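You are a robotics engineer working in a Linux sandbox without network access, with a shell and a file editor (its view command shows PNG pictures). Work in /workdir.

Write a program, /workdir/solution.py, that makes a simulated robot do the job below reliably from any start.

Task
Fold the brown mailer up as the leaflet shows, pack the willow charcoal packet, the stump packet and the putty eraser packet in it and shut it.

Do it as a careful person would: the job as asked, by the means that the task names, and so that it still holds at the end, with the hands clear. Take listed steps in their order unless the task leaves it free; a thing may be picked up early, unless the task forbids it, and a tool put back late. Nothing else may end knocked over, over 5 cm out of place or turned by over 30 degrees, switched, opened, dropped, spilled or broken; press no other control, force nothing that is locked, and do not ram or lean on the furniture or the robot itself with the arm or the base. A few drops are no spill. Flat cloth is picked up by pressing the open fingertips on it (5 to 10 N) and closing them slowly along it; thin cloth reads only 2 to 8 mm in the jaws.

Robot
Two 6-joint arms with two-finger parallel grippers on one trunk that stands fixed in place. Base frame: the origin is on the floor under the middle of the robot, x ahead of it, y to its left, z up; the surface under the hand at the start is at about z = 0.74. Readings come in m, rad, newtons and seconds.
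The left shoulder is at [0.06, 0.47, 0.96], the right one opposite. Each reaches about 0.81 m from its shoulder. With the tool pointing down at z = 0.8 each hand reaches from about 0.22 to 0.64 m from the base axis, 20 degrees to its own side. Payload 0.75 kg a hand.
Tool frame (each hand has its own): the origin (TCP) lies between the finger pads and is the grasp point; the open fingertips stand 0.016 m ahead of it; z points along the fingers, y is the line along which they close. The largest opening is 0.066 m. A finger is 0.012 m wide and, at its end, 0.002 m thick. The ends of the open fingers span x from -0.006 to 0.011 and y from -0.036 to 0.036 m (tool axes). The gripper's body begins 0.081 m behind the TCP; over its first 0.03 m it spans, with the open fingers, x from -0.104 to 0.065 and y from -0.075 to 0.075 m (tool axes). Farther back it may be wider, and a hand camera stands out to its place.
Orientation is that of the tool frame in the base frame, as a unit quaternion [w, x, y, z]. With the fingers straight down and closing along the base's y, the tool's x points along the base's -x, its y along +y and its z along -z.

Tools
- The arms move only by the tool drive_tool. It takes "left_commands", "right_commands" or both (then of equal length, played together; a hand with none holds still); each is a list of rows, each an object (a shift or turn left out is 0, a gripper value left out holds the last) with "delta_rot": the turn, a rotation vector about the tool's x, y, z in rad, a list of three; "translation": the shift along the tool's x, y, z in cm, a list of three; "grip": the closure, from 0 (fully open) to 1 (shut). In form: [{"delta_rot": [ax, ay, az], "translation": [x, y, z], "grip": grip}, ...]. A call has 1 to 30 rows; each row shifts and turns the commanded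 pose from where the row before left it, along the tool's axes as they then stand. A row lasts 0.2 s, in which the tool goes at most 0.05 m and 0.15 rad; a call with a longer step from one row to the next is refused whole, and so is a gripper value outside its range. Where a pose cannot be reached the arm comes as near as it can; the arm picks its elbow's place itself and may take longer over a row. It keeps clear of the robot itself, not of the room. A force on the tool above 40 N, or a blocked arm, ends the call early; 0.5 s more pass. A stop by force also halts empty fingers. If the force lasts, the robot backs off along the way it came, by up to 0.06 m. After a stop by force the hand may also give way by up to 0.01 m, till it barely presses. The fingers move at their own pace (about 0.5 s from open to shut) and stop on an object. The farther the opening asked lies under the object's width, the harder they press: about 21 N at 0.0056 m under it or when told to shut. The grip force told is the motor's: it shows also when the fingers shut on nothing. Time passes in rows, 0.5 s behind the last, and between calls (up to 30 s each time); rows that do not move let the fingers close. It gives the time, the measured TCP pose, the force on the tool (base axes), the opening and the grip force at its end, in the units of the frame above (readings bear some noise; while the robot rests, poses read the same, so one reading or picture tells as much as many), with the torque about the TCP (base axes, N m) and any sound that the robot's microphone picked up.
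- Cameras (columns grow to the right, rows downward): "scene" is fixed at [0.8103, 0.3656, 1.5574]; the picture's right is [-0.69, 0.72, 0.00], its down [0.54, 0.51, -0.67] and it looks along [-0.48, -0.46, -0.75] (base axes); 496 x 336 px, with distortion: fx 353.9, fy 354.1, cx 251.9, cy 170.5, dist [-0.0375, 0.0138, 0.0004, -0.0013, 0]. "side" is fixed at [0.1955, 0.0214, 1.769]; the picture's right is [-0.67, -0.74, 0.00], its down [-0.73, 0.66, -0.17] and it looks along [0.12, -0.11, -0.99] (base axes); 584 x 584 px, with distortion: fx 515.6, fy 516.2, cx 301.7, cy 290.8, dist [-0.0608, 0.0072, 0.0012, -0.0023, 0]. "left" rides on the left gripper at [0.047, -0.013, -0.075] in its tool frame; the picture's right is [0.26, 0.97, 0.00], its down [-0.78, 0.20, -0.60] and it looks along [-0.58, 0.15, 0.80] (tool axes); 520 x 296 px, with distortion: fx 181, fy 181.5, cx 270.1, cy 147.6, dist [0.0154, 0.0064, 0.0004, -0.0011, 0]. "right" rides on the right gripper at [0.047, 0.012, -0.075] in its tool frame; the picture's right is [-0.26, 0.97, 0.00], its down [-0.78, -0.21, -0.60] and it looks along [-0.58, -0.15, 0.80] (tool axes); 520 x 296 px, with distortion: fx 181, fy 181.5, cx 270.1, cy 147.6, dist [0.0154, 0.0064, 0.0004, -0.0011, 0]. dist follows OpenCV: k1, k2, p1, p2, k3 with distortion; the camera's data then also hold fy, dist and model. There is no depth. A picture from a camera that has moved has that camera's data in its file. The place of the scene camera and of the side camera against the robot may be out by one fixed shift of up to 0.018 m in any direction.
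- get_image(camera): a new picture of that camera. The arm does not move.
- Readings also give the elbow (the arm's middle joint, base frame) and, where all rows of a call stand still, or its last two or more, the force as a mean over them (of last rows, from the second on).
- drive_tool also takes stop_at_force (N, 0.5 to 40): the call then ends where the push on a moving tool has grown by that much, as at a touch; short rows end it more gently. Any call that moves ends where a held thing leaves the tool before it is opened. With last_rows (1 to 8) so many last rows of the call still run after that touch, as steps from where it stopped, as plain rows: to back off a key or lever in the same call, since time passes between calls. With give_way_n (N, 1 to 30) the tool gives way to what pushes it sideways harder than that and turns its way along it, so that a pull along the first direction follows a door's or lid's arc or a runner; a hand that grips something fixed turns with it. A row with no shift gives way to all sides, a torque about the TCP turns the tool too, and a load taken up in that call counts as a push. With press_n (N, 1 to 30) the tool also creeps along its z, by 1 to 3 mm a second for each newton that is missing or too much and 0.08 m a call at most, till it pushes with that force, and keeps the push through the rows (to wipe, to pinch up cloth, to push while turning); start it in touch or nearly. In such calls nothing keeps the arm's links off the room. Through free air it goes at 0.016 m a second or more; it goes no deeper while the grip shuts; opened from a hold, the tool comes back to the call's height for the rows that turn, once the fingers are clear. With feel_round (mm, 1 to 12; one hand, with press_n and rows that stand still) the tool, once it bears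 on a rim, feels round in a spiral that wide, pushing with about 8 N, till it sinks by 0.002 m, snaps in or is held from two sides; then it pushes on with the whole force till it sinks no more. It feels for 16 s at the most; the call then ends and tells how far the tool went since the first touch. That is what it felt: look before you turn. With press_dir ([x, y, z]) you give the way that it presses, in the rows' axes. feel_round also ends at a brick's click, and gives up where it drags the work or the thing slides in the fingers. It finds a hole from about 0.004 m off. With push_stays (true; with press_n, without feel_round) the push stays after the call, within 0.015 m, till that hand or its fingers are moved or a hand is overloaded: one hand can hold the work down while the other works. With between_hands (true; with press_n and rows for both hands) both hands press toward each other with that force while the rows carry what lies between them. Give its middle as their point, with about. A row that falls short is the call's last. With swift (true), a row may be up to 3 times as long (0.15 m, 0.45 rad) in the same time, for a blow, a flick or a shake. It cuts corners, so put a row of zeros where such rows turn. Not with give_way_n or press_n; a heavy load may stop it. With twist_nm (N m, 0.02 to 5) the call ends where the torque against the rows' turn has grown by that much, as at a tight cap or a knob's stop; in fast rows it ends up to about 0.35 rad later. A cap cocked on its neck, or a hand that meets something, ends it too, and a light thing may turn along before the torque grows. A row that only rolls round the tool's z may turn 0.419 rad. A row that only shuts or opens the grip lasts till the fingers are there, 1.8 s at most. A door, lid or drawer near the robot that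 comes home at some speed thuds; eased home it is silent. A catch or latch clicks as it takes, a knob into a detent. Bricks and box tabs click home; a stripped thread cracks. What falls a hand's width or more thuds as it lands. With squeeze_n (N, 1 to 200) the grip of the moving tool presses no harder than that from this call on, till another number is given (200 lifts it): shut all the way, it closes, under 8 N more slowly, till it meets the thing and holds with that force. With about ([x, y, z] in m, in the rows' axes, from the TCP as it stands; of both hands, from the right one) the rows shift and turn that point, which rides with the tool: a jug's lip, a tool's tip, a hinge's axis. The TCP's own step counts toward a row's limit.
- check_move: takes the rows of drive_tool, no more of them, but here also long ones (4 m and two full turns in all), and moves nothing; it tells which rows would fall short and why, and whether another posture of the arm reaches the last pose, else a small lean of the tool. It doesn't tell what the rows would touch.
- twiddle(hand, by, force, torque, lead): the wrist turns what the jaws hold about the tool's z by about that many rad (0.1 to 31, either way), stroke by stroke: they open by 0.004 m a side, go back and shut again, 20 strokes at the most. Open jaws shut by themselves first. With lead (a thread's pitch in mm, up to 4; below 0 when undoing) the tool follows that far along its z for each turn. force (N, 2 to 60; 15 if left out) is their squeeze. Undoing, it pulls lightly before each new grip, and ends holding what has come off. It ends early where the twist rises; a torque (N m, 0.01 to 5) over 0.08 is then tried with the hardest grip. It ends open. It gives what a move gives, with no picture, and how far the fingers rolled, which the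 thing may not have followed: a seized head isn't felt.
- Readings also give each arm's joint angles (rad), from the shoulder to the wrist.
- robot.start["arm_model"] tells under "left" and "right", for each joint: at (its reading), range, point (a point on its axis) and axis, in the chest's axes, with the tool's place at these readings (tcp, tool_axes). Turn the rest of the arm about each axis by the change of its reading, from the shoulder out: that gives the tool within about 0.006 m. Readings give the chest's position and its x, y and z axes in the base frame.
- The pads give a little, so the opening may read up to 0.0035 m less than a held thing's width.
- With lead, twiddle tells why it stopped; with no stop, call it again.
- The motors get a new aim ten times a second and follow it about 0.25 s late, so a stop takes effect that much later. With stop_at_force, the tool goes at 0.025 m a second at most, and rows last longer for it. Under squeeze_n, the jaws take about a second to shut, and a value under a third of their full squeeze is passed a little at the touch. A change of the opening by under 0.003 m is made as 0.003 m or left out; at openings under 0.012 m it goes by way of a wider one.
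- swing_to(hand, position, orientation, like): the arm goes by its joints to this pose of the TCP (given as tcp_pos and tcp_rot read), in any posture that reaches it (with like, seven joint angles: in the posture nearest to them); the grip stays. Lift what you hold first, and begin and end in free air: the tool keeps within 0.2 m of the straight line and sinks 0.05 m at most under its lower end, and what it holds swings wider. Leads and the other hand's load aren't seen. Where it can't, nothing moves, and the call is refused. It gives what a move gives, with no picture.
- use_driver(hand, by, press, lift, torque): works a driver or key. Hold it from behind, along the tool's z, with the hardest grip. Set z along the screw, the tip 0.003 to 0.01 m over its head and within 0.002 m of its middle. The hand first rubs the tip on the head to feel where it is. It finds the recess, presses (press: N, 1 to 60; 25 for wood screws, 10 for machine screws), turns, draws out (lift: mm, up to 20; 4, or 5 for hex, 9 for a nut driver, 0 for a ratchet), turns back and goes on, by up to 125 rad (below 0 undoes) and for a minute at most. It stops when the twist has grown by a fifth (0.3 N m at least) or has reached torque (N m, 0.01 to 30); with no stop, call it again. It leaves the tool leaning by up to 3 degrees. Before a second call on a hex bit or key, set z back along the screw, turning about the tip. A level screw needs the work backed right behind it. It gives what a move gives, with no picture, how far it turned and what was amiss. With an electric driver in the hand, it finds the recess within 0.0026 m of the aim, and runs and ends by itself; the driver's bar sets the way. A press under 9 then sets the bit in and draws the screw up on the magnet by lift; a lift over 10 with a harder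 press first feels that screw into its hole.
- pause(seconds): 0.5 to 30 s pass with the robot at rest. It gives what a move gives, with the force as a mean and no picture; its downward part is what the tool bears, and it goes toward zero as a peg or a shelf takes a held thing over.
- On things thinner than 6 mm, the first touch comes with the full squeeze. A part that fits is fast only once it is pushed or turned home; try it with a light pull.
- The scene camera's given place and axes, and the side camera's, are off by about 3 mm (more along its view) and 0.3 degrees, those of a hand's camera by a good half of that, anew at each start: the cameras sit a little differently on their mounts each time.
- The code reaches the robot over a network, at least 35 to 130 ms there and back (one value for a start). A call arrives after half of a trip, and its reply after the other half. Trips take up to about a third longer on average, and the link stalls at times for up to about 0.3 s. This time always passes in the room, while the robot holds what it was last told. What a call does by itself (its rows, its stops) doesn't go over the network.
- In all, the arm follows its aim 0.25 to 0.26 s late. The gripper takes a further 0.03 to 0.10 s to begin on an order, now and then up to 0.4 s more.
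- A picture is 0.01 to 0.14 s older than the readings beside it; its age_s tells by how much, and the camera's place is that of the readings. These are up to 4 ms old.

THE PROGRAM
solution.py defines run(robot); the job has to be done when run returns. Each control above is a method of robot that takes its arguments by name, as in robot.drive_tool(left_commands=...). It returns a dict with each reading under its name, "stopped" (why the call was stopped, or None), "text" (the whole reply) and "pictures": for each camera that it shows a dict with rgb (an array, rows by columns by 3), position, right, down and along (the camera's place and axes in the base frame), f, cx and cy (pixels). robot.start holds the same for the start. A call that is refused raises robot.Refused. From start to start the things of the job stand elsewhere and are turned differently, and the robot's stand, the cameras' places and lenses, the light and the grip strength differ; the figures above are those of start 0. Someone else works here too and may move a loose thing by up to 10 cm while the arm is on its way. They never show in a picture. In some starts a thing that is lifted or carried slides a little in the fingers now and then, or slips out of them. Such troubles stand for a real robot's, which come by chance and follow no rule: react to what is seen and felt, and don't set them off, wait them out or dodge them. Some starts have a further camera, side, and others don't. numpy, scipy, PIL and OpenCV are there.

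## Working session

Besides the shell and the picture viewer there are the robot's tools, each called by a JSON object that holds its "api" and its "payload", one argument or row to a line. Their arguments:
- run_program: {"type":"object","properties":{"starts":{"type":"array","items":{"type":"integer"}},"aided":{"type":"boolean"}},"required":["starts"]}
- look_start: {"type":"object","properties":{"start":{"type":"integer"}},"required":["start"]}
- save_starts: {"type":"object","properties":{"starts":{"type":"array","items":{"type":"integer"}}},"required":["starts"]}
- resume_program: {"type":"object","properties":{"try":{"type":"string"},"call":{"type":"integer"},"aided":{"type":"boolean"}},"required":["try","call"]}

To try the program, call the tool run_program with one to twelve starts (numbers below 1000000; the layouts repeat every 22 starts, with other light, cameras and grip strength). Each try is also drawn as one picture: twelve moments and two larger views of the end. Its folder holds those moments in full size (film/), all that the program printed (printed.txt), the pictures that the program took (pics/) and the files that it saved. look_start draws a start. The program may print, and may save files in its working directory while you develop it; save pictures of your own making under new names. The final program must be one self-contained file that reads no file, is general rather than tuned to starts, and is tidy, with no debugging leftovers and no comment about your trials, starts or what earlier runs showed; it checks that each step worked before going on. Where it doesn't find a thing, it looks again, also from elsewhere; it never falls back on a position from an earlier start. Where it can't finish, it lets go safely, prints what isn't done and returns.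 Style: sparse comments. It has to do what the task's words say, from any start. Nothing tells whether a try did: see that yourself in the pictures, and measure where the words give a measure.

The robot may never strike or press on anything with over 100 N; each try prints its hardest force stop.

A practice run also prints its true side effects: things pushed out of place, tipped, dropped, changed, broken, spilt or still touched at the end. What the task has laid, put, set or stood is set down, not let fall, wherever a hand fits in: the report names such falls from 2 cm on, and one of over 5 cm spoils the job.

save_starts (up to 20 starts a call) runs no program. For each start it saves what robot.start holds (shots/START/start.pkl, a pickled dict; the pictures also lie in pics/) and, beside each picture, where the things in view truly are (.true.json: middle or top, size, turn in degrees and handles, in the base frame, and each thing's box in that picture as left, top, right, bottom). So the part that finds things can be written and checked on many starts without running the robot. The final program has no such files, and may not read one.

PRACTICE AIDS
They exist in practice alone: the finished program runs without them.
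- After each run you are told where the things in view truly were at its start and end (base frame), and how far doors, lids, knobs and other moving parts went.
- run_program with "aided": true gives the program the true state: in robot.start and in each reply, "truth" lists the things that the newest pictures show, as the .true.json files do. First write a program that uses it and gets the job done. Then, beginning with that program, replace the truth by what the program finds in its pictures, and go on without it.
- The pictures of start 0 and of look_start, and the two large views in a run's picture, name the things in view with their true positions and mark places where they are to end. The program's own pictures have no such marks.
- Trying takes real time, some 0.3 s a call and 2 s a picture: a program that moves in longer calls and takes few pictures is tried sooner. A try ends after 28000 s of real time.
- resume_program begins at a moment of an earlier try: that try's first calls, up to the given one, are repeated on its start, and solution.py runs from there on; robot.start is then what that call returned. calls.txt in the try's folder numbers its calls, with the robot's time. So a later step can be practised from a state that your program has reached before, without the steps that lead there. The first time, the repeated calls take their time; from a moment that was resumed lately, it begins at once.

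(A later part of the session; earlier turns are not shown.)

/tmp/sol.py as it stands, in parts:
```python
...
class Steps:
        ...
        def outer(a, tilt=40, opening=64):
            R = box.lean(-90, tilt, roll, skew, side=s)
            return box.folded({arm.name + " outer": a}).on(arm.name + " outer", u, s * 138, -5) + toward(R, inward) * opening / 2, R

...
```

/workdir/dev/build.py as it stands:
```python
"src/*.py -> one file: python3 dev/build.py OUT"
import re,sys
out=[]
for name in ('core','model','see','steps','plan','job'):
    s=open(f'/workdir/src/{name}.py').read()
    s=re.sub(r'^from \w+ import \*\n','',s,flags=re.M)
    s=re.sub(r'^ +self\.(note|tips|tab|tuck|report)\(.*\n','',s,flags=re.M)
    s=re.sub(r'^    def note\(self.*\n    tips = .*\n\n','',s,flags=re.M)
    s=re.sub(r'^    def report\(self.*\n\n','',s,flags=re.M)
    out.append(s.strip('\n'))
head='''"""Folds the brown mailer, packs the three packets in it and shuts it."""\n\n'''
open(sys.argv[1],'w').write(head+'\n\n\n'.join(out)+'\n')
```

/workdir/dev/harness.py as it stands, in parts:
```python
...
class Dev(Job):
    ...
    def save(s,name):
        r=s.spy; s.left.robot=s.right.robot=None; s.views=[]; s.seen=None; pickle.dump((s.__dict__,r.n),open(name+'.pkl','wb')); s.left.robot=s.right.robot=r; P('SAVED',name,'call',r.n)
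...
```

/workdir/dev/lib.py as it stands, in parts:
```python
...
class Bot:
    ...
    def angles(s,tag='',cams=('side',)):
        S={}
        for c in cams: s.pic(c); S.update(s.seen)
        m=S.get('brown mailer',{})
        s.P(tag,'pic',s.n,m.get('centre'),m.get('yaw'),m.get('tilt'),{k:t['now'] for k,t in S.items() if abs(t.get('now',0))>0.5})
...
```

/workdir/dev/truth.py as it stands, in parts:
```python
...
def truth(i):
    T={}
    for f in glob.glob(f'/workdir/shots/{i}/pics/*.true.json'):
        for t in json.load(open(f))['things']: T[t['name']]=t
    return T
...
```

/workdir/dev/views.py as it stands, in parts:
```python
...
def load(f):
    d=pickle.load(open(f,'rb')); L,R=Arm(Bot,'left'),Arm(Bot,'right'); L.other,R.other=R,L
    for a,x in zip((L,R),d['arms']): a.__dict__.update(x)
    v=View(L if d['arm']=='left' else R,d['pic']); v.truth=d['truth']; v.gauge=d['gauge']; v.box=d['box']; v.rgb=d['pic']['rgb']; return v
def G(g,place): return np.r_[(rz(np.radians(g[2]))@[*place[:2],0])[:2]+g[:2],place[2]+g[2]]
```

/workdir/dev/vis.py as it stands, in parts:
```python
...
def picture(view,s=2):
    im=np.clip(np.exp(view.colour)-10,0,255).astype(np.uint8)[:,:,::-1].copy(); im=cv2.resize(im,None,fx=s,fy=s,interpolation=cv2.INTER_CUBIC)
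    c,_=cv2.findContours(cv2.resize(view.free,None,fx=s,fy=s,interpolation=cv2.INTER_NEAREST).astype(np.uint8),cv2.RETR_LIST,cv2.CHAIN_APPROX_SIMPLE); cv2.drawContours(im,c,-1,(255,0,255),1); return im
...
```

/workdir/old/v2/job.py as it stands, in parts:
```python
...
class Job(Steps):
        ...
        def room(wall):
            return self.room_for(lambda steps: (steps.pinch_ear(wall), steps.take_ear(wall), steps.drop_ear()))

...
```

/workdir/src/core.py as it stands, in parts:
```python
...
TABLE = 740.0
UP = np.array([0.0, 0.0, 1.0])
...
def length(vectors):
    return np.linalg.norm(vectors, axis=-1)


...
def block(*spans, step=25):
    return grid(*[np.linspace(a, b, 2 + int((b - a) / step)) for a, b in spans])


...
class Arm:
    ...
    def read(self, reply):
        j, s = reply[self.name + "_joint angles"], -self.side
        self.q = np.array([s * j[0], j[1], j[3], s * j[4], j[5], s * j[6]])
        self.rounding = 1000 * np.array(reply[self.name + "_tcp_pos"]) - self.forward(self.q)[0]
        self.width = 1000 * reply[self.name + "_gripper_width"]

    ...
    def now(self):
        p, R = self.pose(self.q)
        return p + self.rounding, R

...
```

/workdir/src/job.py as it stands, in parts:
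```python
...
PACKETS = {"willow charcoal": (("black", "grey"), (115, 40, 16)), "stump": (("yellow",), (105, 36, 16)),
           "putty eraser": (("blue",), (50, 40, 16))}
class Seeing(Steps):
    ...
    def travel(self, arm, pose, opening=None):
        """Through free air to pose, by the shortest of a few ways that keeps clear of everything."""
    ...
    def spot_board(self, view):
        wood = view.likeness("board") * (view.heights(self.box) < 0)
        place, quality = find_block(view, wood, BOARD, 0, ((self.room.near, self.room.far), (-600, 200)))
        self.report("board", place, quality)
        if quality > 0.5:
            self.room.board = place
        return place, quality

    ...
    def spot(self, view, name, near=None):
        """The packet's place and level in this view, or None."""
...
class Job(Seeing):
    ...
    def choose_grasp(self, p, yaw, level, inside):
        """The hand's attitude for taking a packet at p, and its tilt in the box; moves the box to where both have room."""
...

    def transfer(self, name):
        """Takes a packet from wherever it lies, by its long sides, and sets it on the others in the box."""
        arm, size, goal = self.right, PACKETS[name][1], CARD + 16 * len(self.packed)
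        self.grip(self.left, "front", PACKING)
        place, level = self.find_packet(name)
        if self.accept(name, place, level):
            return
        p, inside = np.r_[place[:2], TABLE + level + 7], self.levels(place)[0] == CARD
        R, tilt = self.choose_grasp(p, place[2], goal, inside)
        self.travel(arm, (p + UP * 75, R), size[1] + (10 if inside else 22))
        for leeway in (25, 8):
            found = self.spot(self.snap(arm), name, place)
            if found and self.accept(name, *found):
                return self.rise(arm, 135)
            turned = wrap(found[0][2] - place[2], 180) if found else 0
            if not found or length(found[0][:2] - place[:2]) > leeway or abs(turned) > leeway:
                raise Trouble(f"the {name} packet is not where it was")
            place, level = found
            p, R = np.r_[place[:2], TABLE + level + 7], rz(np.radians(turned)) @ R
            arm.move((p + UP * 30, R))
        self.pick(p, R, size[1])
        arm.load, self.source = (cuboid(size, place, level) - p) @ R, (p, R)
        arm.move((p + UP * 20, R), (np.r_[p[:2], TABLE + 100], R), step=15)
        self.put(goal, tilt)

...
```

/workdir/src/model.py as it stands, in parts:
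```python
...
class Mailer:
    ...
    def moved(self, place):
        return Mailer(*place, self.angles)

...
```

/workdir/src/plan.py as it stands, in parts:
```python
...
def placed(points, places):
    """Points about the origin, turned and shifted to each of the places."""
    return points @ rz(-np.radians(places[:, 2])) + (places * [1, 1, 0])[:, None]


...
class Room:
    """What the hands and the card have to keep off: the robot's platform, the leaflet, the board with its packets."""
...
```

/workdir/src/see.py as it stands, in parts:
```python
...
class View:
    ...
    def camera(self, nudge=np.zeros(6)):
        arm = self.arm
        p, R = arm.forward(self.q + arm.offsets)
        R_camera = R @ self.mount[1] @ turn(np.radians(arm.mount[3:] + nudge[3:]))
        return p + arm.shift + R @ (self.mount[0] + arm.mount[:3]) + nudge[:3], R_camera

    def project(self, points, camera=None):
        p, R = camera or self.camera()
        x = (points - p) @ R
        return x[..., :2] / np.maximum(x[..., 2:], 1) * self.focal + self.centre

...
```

```bash
cd /workdir && for s in 139 141 146 147 148; do echo "== $s"; cat runs/110_start$s/printed.txt | cut -c1-200 | head -8; done; grep -n "squeeze_n.: 8\b\|squeeze_n=8\b\|squeeze_n 8" runs/110_start146/calls.txt | cut -c1-260 | head; sed -n 335,345p runs/110_start146/calls.txt | cut -c1-260; ls runs/110_start146/pics | tr '\n' ' '; ls dev
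```

```text
== 139
packing the willow charcoal packet: the willow charcoal packet is not where it was
The mailer is folded, packed and shut.
== 141
packing the putty eraser packet: the putty eraser packet is not where it was
The mailer is folded, packed and shut.
== 146
packing the stump packet: the stump packet is not where it was
packing the stump packet: the packet is not in the jaws as it should be
The mailer is folded, packed and shut.
== 147
packing the putty eraser packet: the putty eraser packet is not where it was
The mailer is folded, packed and shut.
== 148
packing the putty eraser packet: the putty eraser packet is not where it was
The mailer is folded, packed and shut.
335 784.6 s pause
336 784.7 s get_image
337 789.9 s drive_tool
338 790.9 s pause
339 791.0 s get_image
340 792.2 s drive_tool
341 793.2 s pause
342 793.3 s get_image
343 795.0 s pause
344 796.2 s drive_tool
345 797.8 s drive_tool
000_left.json 000_left.png 000_right.json 000_right.png 000_scene.json 000_scene.png 000_side.json 000_side.png 005_left.json 005_left.png 009_left.json 009_left.png 014_left.json 014_left.png 018_left.json 018_left.png 021_left.json 021_left.png 025_left.json 025_left.png 031_right.json 031_right.png 035_right.json 035_right.png 038_right.json 038_right.png 043_right.json 043_right.png 046_right.json 046_right.png 050_right.json 050_right.png 054_right.json 054_right.png 061_left.json 061_left.png 065_right.json 065_right.png 079_left.json 079_left.png 095_left.json 095_left.png 112_left.json 112_left.png 125_left.json 125_left.png 138_left.json 138_left.png 155_left.json 155_left.png 164_left.json 164_left.png 168_left.json 168_left.png 181_left.json 181_left.png 188_left.json 188_left.png 197_left.json 197_left.png 210_left.json 210_left.png 225_left.json 225_left.png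 231_left.json 231_left.png 257_left.json 257_left.png 261_right.json 261_right.png 270_right.json 270_right.png 283_right.json 283_right.png 288_right.json 288_right.png 300_right.json 300_right.png 305_right.json 305_right.png 319_right.json 319_right.png 324_right.json 324_right.png 347_right.json 347_right.png 354_right.json 354_right.png 357_right.json 357_right.png 361_right.json 361_right.png 364_right.json 364_right.png 379_right.json 379_right.png 382_right.json 382_right.png 386_right.json 386_right.png 389_right.json 389_right.png 402_right.json 402_right.png 405_right.json 405_right.png 413_right.json 413_right.png 417_right.json 417_right.png 420_right.json 420_right.png 423_right.json 423_right.png 443_right.json 443_right.png 446_right.json 446_right.png 453_right.json 453_right.png 457_right.json 457_right.png 460_right.json 460_right.png 463_right.json 463_right.png 478_right.json 478_right.png 481_right.json 481_right.png 486_right.json 486_right.png 489_right.json 489_right.png 492_right.json 492_right.png 507_right.json 507_right.png 512_right.json 512_right.png 517_right.json 517_right.png 524_left.json 524_left.png 537_left.json 537_left.png 540_left.json 540_left.png 544_left.json 544_left.png 561_left.json 561_left.png 564_left.json 564_left.png 574_right.json 574_right.png 591_right.json 591_right.png 599_left.json 599_left.png 606_right.json 606_right.png 614_left.json 614_left.png __pycache__
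alldry.sh
blank.py
blocks.py
bright.py
build.py
cal1.pkl
cal1.py
cal127.py
cal2.py
cal3.py
cam.py
dark.py
dry.py
edit.py
ends.py
exp_cage.py
faulty.py
feas.py
full.py
glare.py
harness.py
kin.py
lib.py
log.sh
mont.py
opt.py
pinch.py
plans.py
relook.py
respot.py
search.py
servo1.py
servo2.py
servoD.pkl
spotvis.py
study.py
truth.py
views.py
vis.py
```

View /workdir/runs/110_start146/film.png

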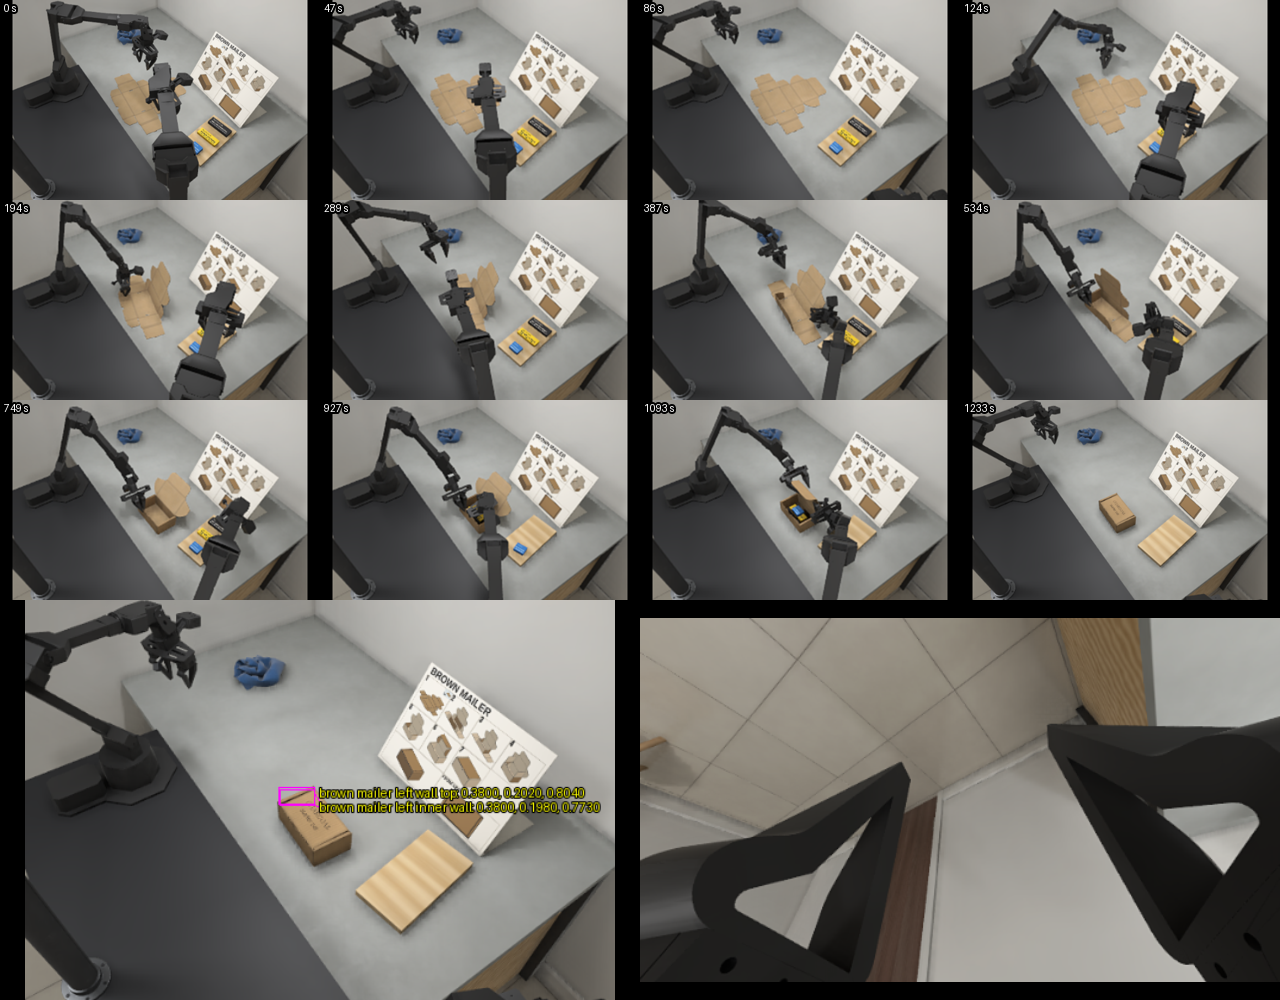

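```bash
cd /workdir && python3 - <<'E'
from PIL import Image,ImageDraw
import glob,re
def sheet(start,ns,out):
    W,H=400,228
    im=Image.new('RGB',(W*4,H*((len(ns)+3)//4)))
    for i,n in enumerate(ns):
        a=Image.open(f'runs/110_start{start}/pics/{n}_right.png').convert('RGB').resize((W,H),Image.LANCZOS)
        ImageDraw.Draw(a).text((4,4),f'{start} {n}',fill=(255,0,0)); im.paste(a,(W*(i%4),H*(i//4)))
    im.save(out)
sheet(146,[379,382,386,389,402,405,413,417,420,423,443,446,453,457,460,463],'v/p146.png')
E
for s in 139 141 147 148; do echo == $s; ls runs/110_start$s/pics | grep right.png | sed 's/_right.png//' | tr '\n' ' '; echo; done
```

```text
== 139
000 032 036 040 044 048 051 055 064 068 267 270 279 293 298 310 315 329 334 358 365 368 372 375 388 391 399 403 406 409 425 428 431 434 449 453 456 459 473 478 535 552 567 
== 141
000 031 035 038 043 047 050 054 063 261 270 283 288 300 313 319 343 350 353 356 359 376 379 382 385 400 403 406 409 423 426 433 437 440 444 458 463 519 536 551 
== 147
000 031 035 038 043 046 050 054 065 299 308 322 333 346 371 378 381 384 387 403 406 409 412 428 431 436 439 442 457 460 467 471 474 477 494 499 553 570 586 
== 148
000 032 036 040 045 049 052 057 066 263 272 285 296 310 315 339 346 350 353 356 371 375 378 381 395 398 402 405 418 421 429 433 436 439 453 459 514 531 546 
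```

View /workdir/v/p146.png

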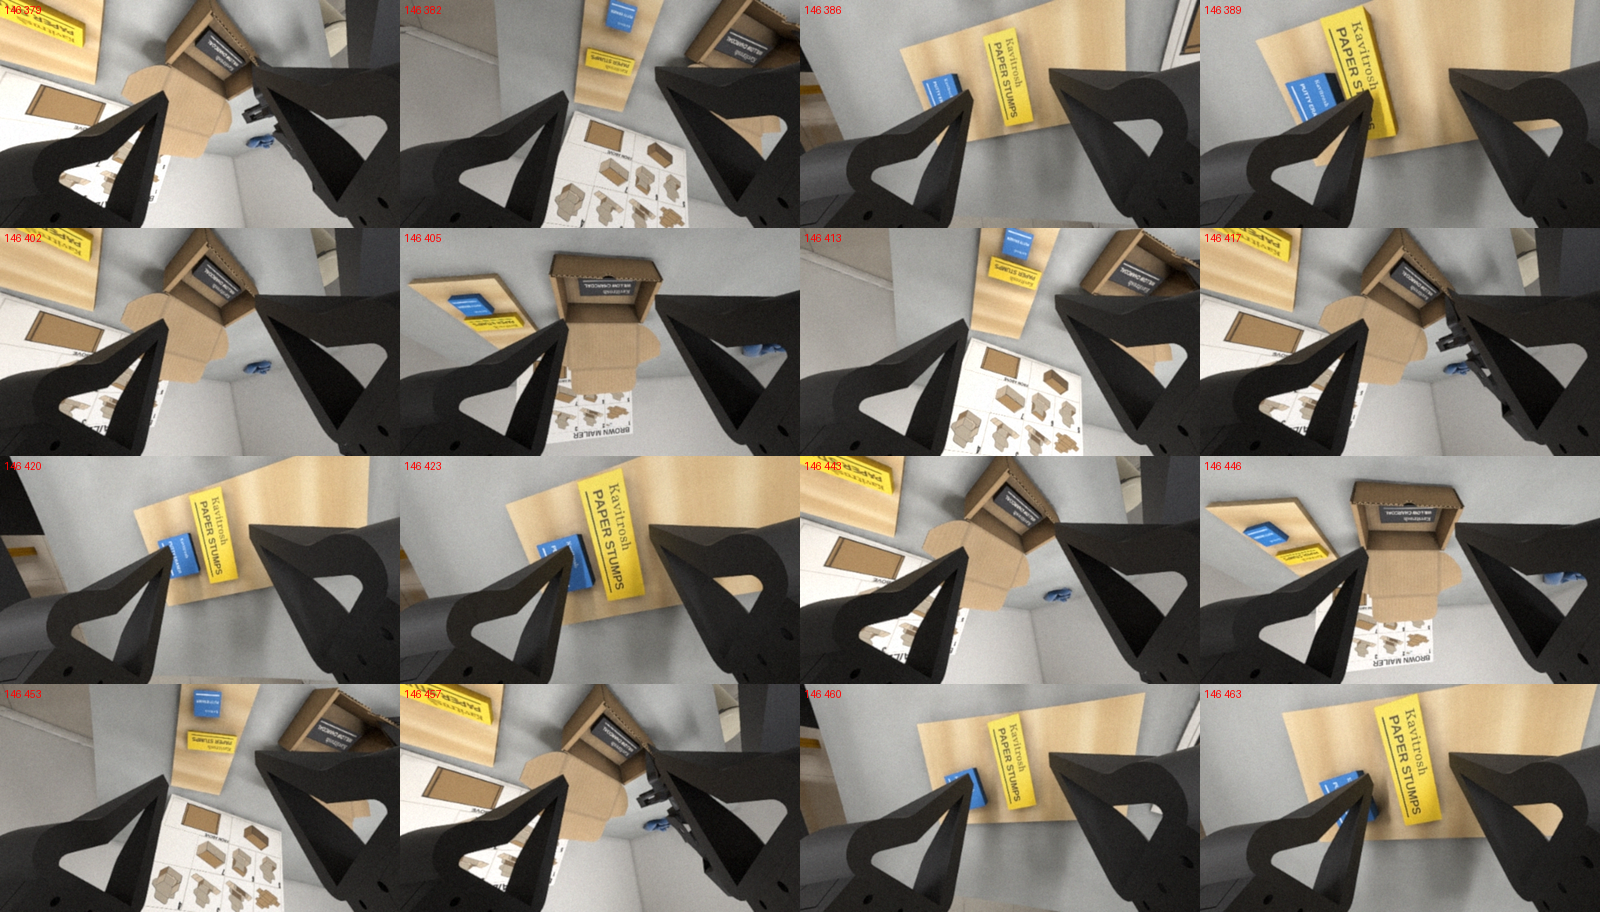

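```bash
cd /workdir && python3 - <<'E'
from PIL import Image,ImageDraw
rows={139:[365,368,372,375,399,409],141:[403,406,409,433,440,444],147:[436,439,442,467,474,477],148:[398,402,405,429,436,439]}
W,H=300,200
im=Image.new('RGB',(W*6,H*4))
for j,(s,ns) in enumerate(rows.items()):
    for i,n in enumerate(ns):
        a=Image.open(f'runs/110_start{s}/pics/{n}_right.png').convert('RGB').crop((100,0,430,220)).resize((W,H),Image.LANCZOS)
        ImageDraw.Draw(a).text((4,4),f'{s} {n}',fill=(255,0,0)); im.paste(a,(W*i,H*j))
im.save('v/moved.png')
E
sed -n 418,436p runs/110_start146/calls.txt | tr '\n' ';'; cat dev/respot.py | head -40; cat dev/full.py; sed -n 1,40p dev/faulty.py
```

```text
418 919.3 s drive_tool;419 921.0 s drive_tool;420 923.2 s drive_tool;421 926.5 s drive_tool;422 927.5 s drive_tool;423 928.7 s drive_tool;424 931.0 s drive_tool;425 932.8 s drive_tool;426 937.8 s drive_tool;427 938.9 s pause;428 938.9 s get_image;429 941.0 s drive_tool;430 942.0 s pause;431 942.1 s get_image;432 944.9 s drive_tool;433 945.7 s drive_tool;434 947.6 s drive_tool;435 948.7 s pause;436 948.8 s get_image;import sys; sys.path[:0]=['/workdir/dev']
from views import *
from job import PACKETS
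from multiprocessing import Pool
def one(f):
    try: v=load(f)
    except Exception as e: return None
    t=v.truth.get('willow charcoal packet'); st=v.truth.get('stump packet')
    if not t or v.arm.name!='right' or t.get('tilt',0)>5: return None
    c=1000*np.array(t['centre']); pl=G(v.gauge,[c[0],c[1],t['yaw']]); lev=c[2]-748
    if lev>20: return None
    if st and abs(st['centre'][2]-0.767)<0.004 and lev<10: return None
    lev=18 if lev>10 else 2.8
    pts=cuboid((115,40,16),pl,lev)
    px=v.project(pts); m=np.zeros(v.free.shape,np.uint8); cv2.fillConvexPoly(m,cv2.convexHull(np.int32(px)),1)
    H=v.heights(v.box)
    vis=((m>0)&(v.free>0)&(H<lev+16)).sum()/ConvexHull(px).volume
    if vis<0.6: return None
    o=[]
    for col in ('black','grey'):
        L=v.likeness(col)*(H<lev+16)
        for spans in (pl[:2,None]+[-50,50],((190,680),(-620,420))):
            p,q=find_block(v,L,(115,40,16),lev,spans); e=p-pl; e[2]=wrap(e[2],180); o.append((q,*e))
    return f,lev,v.camera()[0][2]-TABLE,vis,np.array(o)
fs=sorted(glob.glob('runs/089_*/v0[3-5]*.pkl')+glob.glob('runs/093_*/v0[3-5]*.pkl')+glob.glob('runs/088_*/v0[3-5]*.pkl'))
R=[r for r in Pool(2).map(one,fs) if r]
pickle.dump(R,open('v/respot.pkl','wb'))
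print(len(R))
for r in R:
    o=r[4]
    if min(o[0,0],o[2,0])<0.62 or abs(o[:,1:]).max()>6: print(r[0][5:-4],'lev %.0f h %.0f vis %.2f'%r[1:4],*[np.round(x,2) for x in o[[0,2,3]]])
for nm,sel in (('close board',lambda r:r[1]>10 and r[2]<215),('far board',lambda r:r[1]>10 and r[2]>215),('box',lambda r:r[1]<10)):
    A=np.array([r[4] for r in R if sel(r)]); print(nm,len(A),'q',A[:,[0,2],0].mean(0),A[:,[0,2],0].min(0),'rms',np.sqrt((A[:,[0,2],1:]**2).mean(0)).ravel())
import sys; sys.path.insert(0,'/workdir/dev')
from harness import *
@guarded
def run(robot): parts(begin(robot,check=False))
import sys,os; sys.path.insert(0,'/workdir/dev')
from harness import *
FAULTS={114:[('rolling in the left','down'),('lid panel','tipped')],115:[('rolling in the right','down'),('lid panel','caged')],116:[('rolling in the left','down'),('lid panel','tuck in')],117:[('rolling in the right','down'),('lid panel','tuck in')],
 118:[('left outer','side up'),('lid panel','caged')],119:[('left front ear','ear'),('lid panel','tuck in')],120:[('rolling in the left','shut'),('right wing','wing')],121:[('rolling in the right','shut')]}
@guarded
def run(robot):
    J=begin(robot,check=False)
    if 'start' in os.getcwd(): J.faults=FAULTS.get(int(os.getcwd().split('start')[-1].split('/')[0]),())
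    parts(J)
```

View /workdir/v/moved.png

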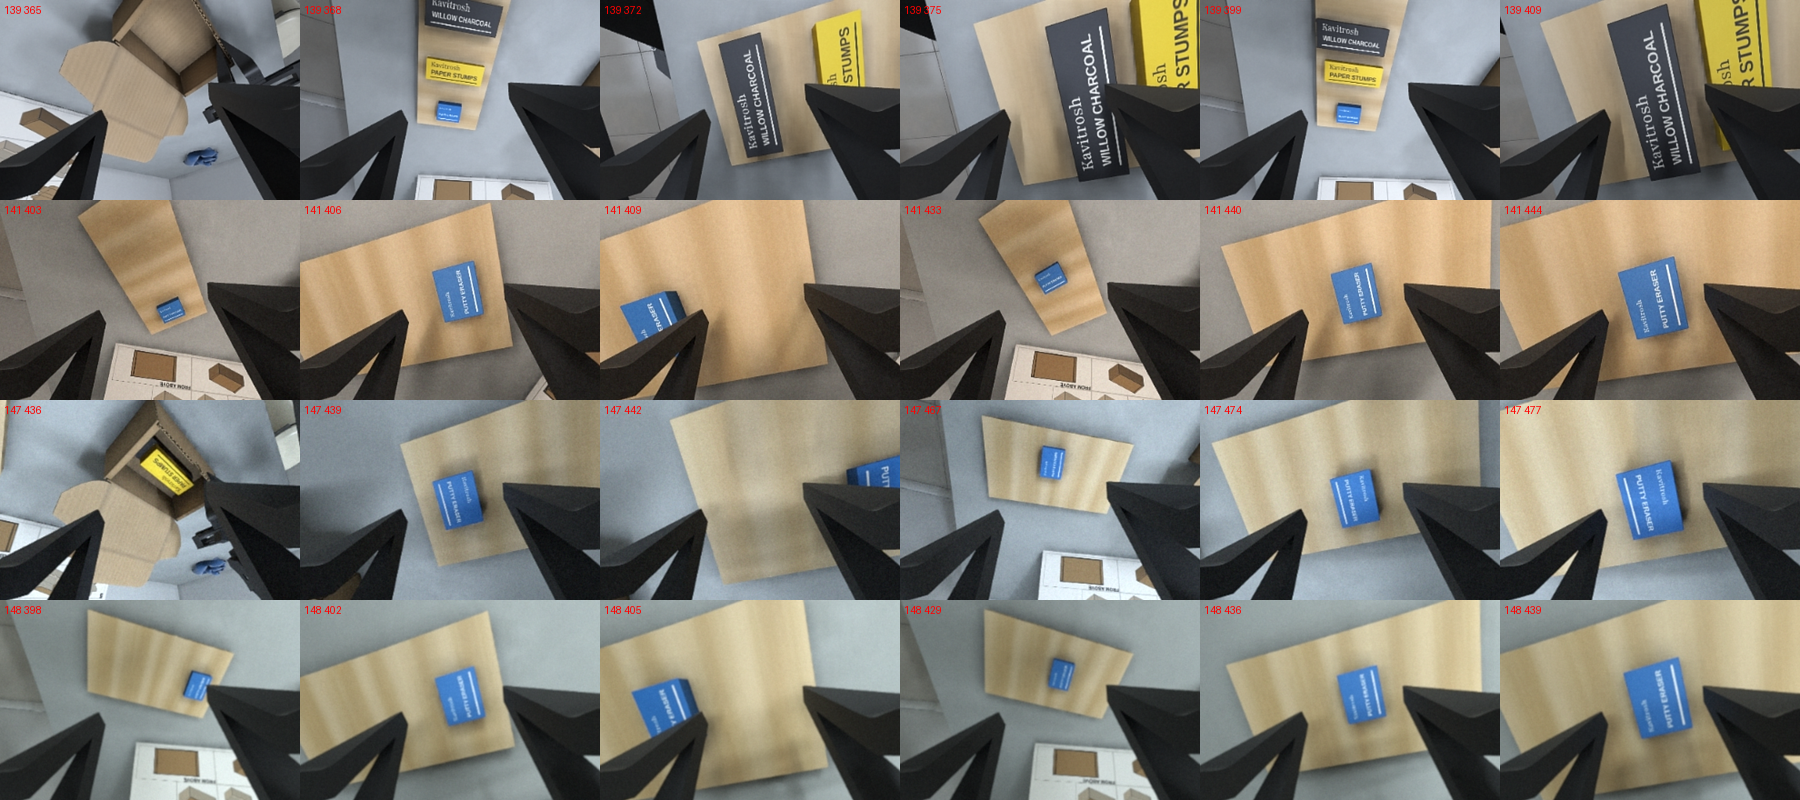

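```bash
cd /workdir && cp -r src old/src_110 && python3 - <<'E'
p='src/job.py'; s=open(p).read()
a='''    def transfer(self, name):
'''
b='''    def spacing(self, name, place):
        """How far this packet lies from the other loose ones in the last picture."""
        def body(name, place):
            return placed(block(*np.outer(PACKETS[name][1], [-0.5, 0.5]), step=4), place[None])[0]

        others = {other: self.spot(self.seen, other) for other in PACKETS if other != name and other not in self.packed}
        tree = cKDTree(body(name, place))
        return min((tree.query(body(other, found[0]))[0].min() for other, found in others.items() if found), default=np.inf)

'''
assert s.count(a)==1; s=s.replace(a,b+a)
a='''        R, tilt = self.choose_grasp(p, place[2], goal, inside)
        self.travel(arm, (p + UP * 75, R), size[1] + (10 if inside else 22))
'''
b='''        opening = size[1] + (10 if inside else np.clip(self.spacing(name, place) - 2, 10, 22))
        R, tilt = self.choose_grasp(p, place[2], goal, inside)
        self.travel(arm, (p + UP * 75, R), opening)
'''
assert s.count(a)==1; s=s.replace(a,b)
open(p,'w').write(s)
E
head -20 src/job.py; cat dev/views.py; ls runs/109_start127 | head -80 | tr '\n' ' '; grep -n "def \|pkl" dev/harness.py | head -40
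```

```text
from see import *
from plan import *

# Azimuth from the way out from the shoulder, tilt, roll and distance of the pictures for calibration.
SURVEY = ((0, 0, 0, 360), (-35, 25, 70, 290), (0, 40, 150, 280), (50, 30, 0, 270), (35, 25, -70, 290), (0, 15, -140, 260), (-50, 35, 0, 270))
# Where the mailer is best worked on, if there is room.
FLAT, SIDES, PACKING = (372, 225, -7), {"left": (385, 148, 0), "right": (375, 115, 0)}, (370, 90, -5)
# Places to look at when something is searched for.
SEARCH = ((430, -240), (420, -60), (420, -420), (300, -200), (540, -200), (400, 120), (400, 300))
RIGHT_EARS = ("right back ear", "right front ear")
BOARD = (140, 260, 18)
# The colours in which each packet may show, and its size.
PACKETS = {"willow charcoal": (("black", "grey"), (115, 40, 16)), "stump": (("yellow",), (105, 36, 16)),
           "putty eraser": (("blue",), (50, 40, 16))}


class Seeing(Steps):
    """Gets the hands about, and keeps the model of the scene true to the pictures."""

    def __init__(self, robot):
"rebuilds saved views offline"
import sys,glob,pickle; sys.path[:0]=['/workdir/src','/workdir/dev']
from see import *
np.set_printoptions(precision=2,suppress=True,linewidth=200)
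_start=pickle.load(open('/workdir/shots/0/start.pkl','rb'))
class Bot: start=_start
def load(f):
    d=pickle.load(open(f,'rb')); L,R=Arm(Bot,'left'),Arm(Bot,'right'); L.other,R.other=R,L
    for a,x in zip((L,R),d['arms']): a.__dict__.update(x)
    v=View(L if d['arm']=='left' else R,d['pic']); v.truth=d['truth']; v.gauge=d['gauge']; v.box=d['box']; v.rgb=d['pic']['rgb']; return v
def G(g,place): return np.r_[(rz(np.radians(g[2]))@[*place[:2],0])[:2]+g[:2],place[2]+g[2]]
begin.pkl calls.txt film film.png l0064.pkl l0078.pkl l0094.pkl l0112.pkl l0126.pkl l0140.pkl l0155.pkl l0173.pkl l0183.pkl l0188.pkl l0201.pkl l0208.pkl l0218.pkl l0231.pkl l0248.pkl l0254.pkl l0287.pkl l0300.pkl l0314.pkl l0326.pkl l0342.pkl l0348.pkl l0379.pkl l0388.pkl l0397.pkl l0420.pkl l0446.pkl l0472.pkl l0478.pkl l0486.pkl l0502.pkl l0507.pkl l0528.pkl l0532.pkl l0543.pkl l0564.pkl l0576.pkl l0587.pkl l0601.pkl left_side.pkl lid.pkl log.txt packets.pkl pics printed.txt right_side.pkl solution.py v0004.pkl v0007.pkl v0011.pkl v0014.pkl v0017.pkl v0020.pkl v0024.pkl v0027.pkl v0030.pkl v0034.pkl v0037.pkl v0040.pkl v0043.pkl v0047.pkl v0051.pkl v0064.pkl v0078.pkl v0094.pkl v0112.pkl v0126.pkl v0140.pkl v0155.pkl v0173.pkl v0183.pkl v0188.pkl v0201.pkl v0208.pkl v0218.pkl v0231.pkl 7:def P(*a):
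10:def short(n): return n.replace('brown mailer ','').replace('lid wing','wing').replace('tuck flap','tuck').replace('wall top','top').replace(' wall','')
16:    def __init__(s,robot,n=0,check=True): s.r=robot; s.n=n; s.start=robot.start; s.Refused=robot.Refused; s.check=check; s.t=0; s.truth={}; s.last=None; s.pic=None
17:    def __getattr__(s,name):
19:        def f(**k):
33:def truth_box(S,old):
45:def ab(k): return k.replace('left ','L').replace('right ','R').replace('front ear','fe').replace('back ear','be')
46:def show(b,S=None): return '(%.0f %.0f %.1f) '%tuple(b.place)+' '.join('%s=%.0f%s'%(ab(k),a,'?' if S and k not in S else '') for k,a in b.angles.items() if abs(a)>1.7)
48:def brief(b,S):
55:    def spy(s): return s.left.robot
56:    def G(s,place):
59:    def true(s,cams,S=None):
63:    def tbox(s,S):
67:    def aided(s): return 'truth' in s.spy.start
68:    def snap(s,arm):
70:        pickle.dump(dict(arm=arm.name,pic=s.spy.pic,arms=[{k:x for k,x in a.__dict__.items() if k not in('robot','other')} for a in (s.left,s.right)],truth=v.truth,box=s.box,gauge=s.gauge),open('v%04d.pkl'%v.n,'wb'))
72:    def report(s,tag,*a):
76:    def calibrate(s):
83:    def free_hands(s):
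92:    def look(s,arm,*loose):
100:            pickle.dump(dict(views=[w.n for w in s.views if w.n>n0],before=before,fixed=s.fixed,loose=loose,truth=b,seen=list(S),est=est),open('l%04d.pkl'%v.n,'wb'))
102:    def spot(s,view,name,near=None):
106:    def note(s,tag):
111:    def tips(s,tag,arm=None):
120:    def tab(s,tag,a):
125:    def tuck(s,tag):
132:    def fault(s,tag,arm=None):
138:    def save(s,name):
139:        r=s.spy; s.left.robot=s.right.robot=None; s.views=[]; s.seen=None; pickle.dump((s.__dict__,r.n),open(name+'.pkl','wb')); s.left.robot=s.right.robot=r; P('SAVED',name,'call',r.n)
140:def begin(robot,resume=None,cls=Dev,check=True):
143:        d,n=pickle.load(open('/workdir/runs/'+resume+'.pkl','rb')); J=cls.__new__(cls); J.__dict__.update(d); J.left.robot=J.right.robot=Spy(robot,n,check); J.left.pressing=J.right.pressing=False
147:def parts(J,names='begin walls left_side right_side packets lid'):
156:def guarded(f):
158:    def run(robot):
```

```bash
cd /workdir && cat > dev/spacing.py <<'E'
import sys,time; sys.path[:0]=['/workdir/dev']
from views import *
from job import *
from multiprocessing import Pool
def one(f):
    v=load(f)
    if v.arm.name!='right': return
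    T={n:v.truth.get(n+' packet') for n in PACKETS}; b=v.truth.get('goods board')
    if not b or v.box.angles['lid']>-20: return
    pl={n:G(v.gauge,[*(1000*np.array(t['centre'][:2])),t['yaw']]) for n,t in T.items() if t}
    board=G(v.gauge,[*(1000*np.array(b['centre'][:2])),b['yaw']])
    px=v.project(np.r_[board[:2],TABLE+20])
    if v.camera()[0][2]<TABLE+260 or length(px-v.project(v.camera()[0]+v.arm.now()[1]@[-0.27*340,-0.08*340,0.96*340]))>25: return
    loose=[n for n in pl if length(pl[n][:2]-board[:2])<140]
    if not loose: return
    J=Job.__new__(Job); J.room=Room(); J.room.board=board; J.box=v.box; J.seen=v
    J.packed={n:0 for n in list(PACKETS)[:list(PACKETS).index(loose[0])]}
    found=J.spot(v,loose[0])
    if not found: return f,loose[0],None,None,0
    t=time.process_time(); g=J.spacing(loose[0],found[0]); t=time.process_time()-t
    body=lambda n: placed(block(*np.outer(PACKETS[n][1],[-.5,.5]),step=2),pl[n][None])[0]
    true=min([cKDTree(body(loose[0])).query(body(n))[0].min() for n in loose[1:]],default=np.inf)
    return f,loose[0],g,true,t
fs=sorted(glob.glob('runs/109_*/v0[34]*.pkl')+glob.glob('runs/098_*/v0[34]*.pkl'))
R=[r for r in Pool(2).map(one,fs) if r]
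print(len(R),'none',sum(r[2] is None for r in R),'max cpu',max(r[4] for r in R))
A=np.array([r[2:4] for r in R if r[2] is not None and np.isfinite(r[3])])
ok=np.isfinite(A[:,0]); print(len(A),'missed',(~ok).sum(),'err mean/sd/max',(A[ok,0]-A[ok,1]).mean(),(A[ok,0]-A[ok,1]).std(),abs(A[ok,0]-A[ok,1]).max())
for r in R:
    if r[2] is None or min(r[2],r[3])<35 or np.isfinite(r[2])!=np.isfinite(r[3]): print(r)
E
timeout 550 python3 dev/spacing.py
```

```text
Traceback (most recent call last):
  File "/workdir/dev/spacing.py", line 26, in <module>
    print(len(R),'none',sum(r[2] is None for r in R),'max cpu',max(r[4] for r in R))
                                                               ~~~^^^^^^^^^^^^^^^^^
ValueError: max() iterable argument is empty
```

```bash
cd /workdir && python3 - <<'E'
import sys; sys.path[:0]=['/workdir/dev']
from views import *
for f in sorted(glob.glob('runs/109_start127/v0[34]*.pkl')):
    v=load(f); b=v.truth.get('goods board')
    px=v.project(np.r_[G(v.gauge,[*(1000*np.array(b['centre'][:2])),0])[:2],TABLE+20]) if b else None
    print(f[-9:],v.arm.name,round(v.box.angles['lid']),round(v.camera()[0][2]-TABLE),px,[k for k in v.truth if 'packet' in k])
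E
```

```text
v0300.pkl right 0 265 None ['willow charcoal packet', 'stump packet', 'putty eraser packet']
v0314.pkl right 0 265 None ['willow charcoal packet', 'stump packet', 'putty eraser packet']
v0326.pkl right 0 263 None ['willow charcoal packet', 'stump packet', 'putty eraser packet']
v0342.pkl right 0 267 None ['willow charcoal packet', 'stump packet', 'putty eraser packet']
v0348.pkl right 0 264 None ['willow charcoal packet', 'stump packet', 'putty eraser packet']
v0379.pkl right 0 257 None ['willow charcoal packet', 'stump packet', 'putty eraser packet']
v0388.pkl right -40 296 None ['willow charcoal packet', 'stump packet', 'putty eraser packet']
v0392.pkl right -41 348 None ['willow charcoal packet', 'stump packet', 'putty eraser packet']
v0397.pkl right -41 263 None ['willow charcoal packet', 'stump packet', 'putty eraser packet']
v0401.pkl right -41 202 [197.78 122.4 ] ['willow charcoal packet', 'stump packet', 'putty eraser packet']
v0404.pkl right -41 156 [170.57 135.42] ['willow charcoal packet', 'stump packet', 'putty eraser packet']
v0420.pkl right -41 260 None ['willow charcoal packet', 'stump packet', 'putty eraser packet']
v0424.pkl right -42 346 None ['willow charcoal packet', 'stump packet', 'putty eraser packet']
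v0427.pkl right -42 201 [273.59 104.81] ['willow charcoal packet', 'stump packet', 'putty eraser packet']
v0430.pkl right -42 155 [271.24 109.01] ['willow charcoal packet', 'stump packet', 'putty eraser packet']
v0446.pkl right -42 263 None ['willow charcoal packet', 'stump packet', 'putty eraser packet']
v0450.pkl right -41 349 None ['willow charcoal packet', 'stump packet', 'putty eraser packet']
v0453.pkl right -41 203 [365.66  80.99] ['willow charcoal packet', 'stump packet', 'putty eraser packet']
v0456.pkl right -41 157 [391.74  76.67] ['willow charcoal packet', 'stump packet', 'putty eraser packet']
v0472.pkl right -41 264 None ['willow charcoal packet', 'stump packet', 'putty eraser packet']
v0478.pkl right -41 297 None ['willow charcoal packet', 'stump packet', 'putty eraser packet']
v0486.pkl left -40 296 None ['willow charcoal packet', 'stump packet', 'putty eraser packet']
```

```bash
cd /workdir && cat > dev/spacing.py <<'E'
import sys,time; sys.path[:0]=['/workdir/dev']
from views import *
from job import *
from multiprocessing import Pool
def one(f):
    v=load(f)
    if v.arm.name!='right' or v.box.angles['lid']>-20 or v.camera()[0][2]<TABLE+315: return
    T={n:v.truth.get(n+' packet') for n in PACKETS}
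    pl={n:G(v.gauge,[*(1000*np.array(t['centre'][:2])),t['yaw']]) for n,t in T.items() if t}
    J=Job.__new__(Job); J.room=Room(); J.box=v.box; J.seen=v
    J.spot_board(v)
    if J.room.board is None: return
    loose=[n for n in pl if length(pl[n][:2]-J.room.board[:2])<140]
    if not loose: return
    J.packed={n:0 for n in list(PACKETS)[:list(PACKETS).index(loose[0])]}
    found=J.spot(v,loose[0])
    if not found: return f,loose[0],None,None,0
    t=time.process_time(); g=J.spacing(loose[0],found[0]); t=time.process_time()-t
    body=lambda n: placed(block(*np.outer(PACKETS[n][1],[-.5,.5]),step=2),pl[n][None])[0]
    true=min([cKDTree(body(loose[0])).query(body(n))[0].min() for n in loose[1:]],default=np.inf)
    return f,loose[0],g,true,t
fs=sorted(glob.glob('runs/109_*/v0[34]*.pkl')+glob.glob('runs/098_*/v0[34]*.pkl'))
R=[r for r in Pool(2).map(one,fs) if r]
print(len(R),'none',sum(r[2] is None for r in R),'max cpu',max(r[4] for r in R))
A=np.array([r[2:4] for r in R if r[2] is not None and np.isfinite(r[3])])
ok=np.isfinite(A[:,0]); print(len(A),'missed',(~ok).sum(),'err mean/sd/max',(A[ok,0]-A[ok,1]).mean(),(A[ok,0]-A[ok,1]).std(),abs(A[ok,0]-A[ok,1]).max())
for r in R:
    if r[2] is None or min(r[2],r[3])<35 or np.isfinite(r[2])!=np.isfinite(r[3]): print(r)
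E
timeout 550 python3 dev/spacing.py
```

```text
73 none 0 max cpu 1.0583693339999982
49 missed 0 err mean/sd/max 0.4296636803875088 0.8910891118840879 2.545886663341001
```

```bash
cd /workdir && python3 dev/build.py solution.py && python3 -c "import ast;ast.parse(open('solution.py').read());print('ok')" && diff old/solution_110.py solution.py; cp solution.py old/solution_111.py
```

```text
ok
1552a1553,1561
>     def spacing(self, name, place):
>         """How far this packet lies from the other loose ones in the last picture."""
>         def body(name, place):
>             return placed(block(*np.outer(PACKETS[name][1], [-0.5, 0.5]), step=4), place[None])[0]
> 
>         others = {other: self.spot(self.seen, other) for other in PACKETS if other != name and other not in self.packed}
>         tree = cKDTree(body(name, place))
>         return min((tree.query(body(other, found[0]))[0].min() for other, found in others.items() if found), default=np.inf)
> 
1560a1570
>         opening = size[1] + (10 if inside else np.clip(self.spacing(name, place) - 2, 10, 22))
1562c1572
<         self.travel(arm, (p + UP * 75, R), size[1] + (10 if inside else 22))
---
>         self.travel(arm, (p + UP * 75, R), opening)
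```

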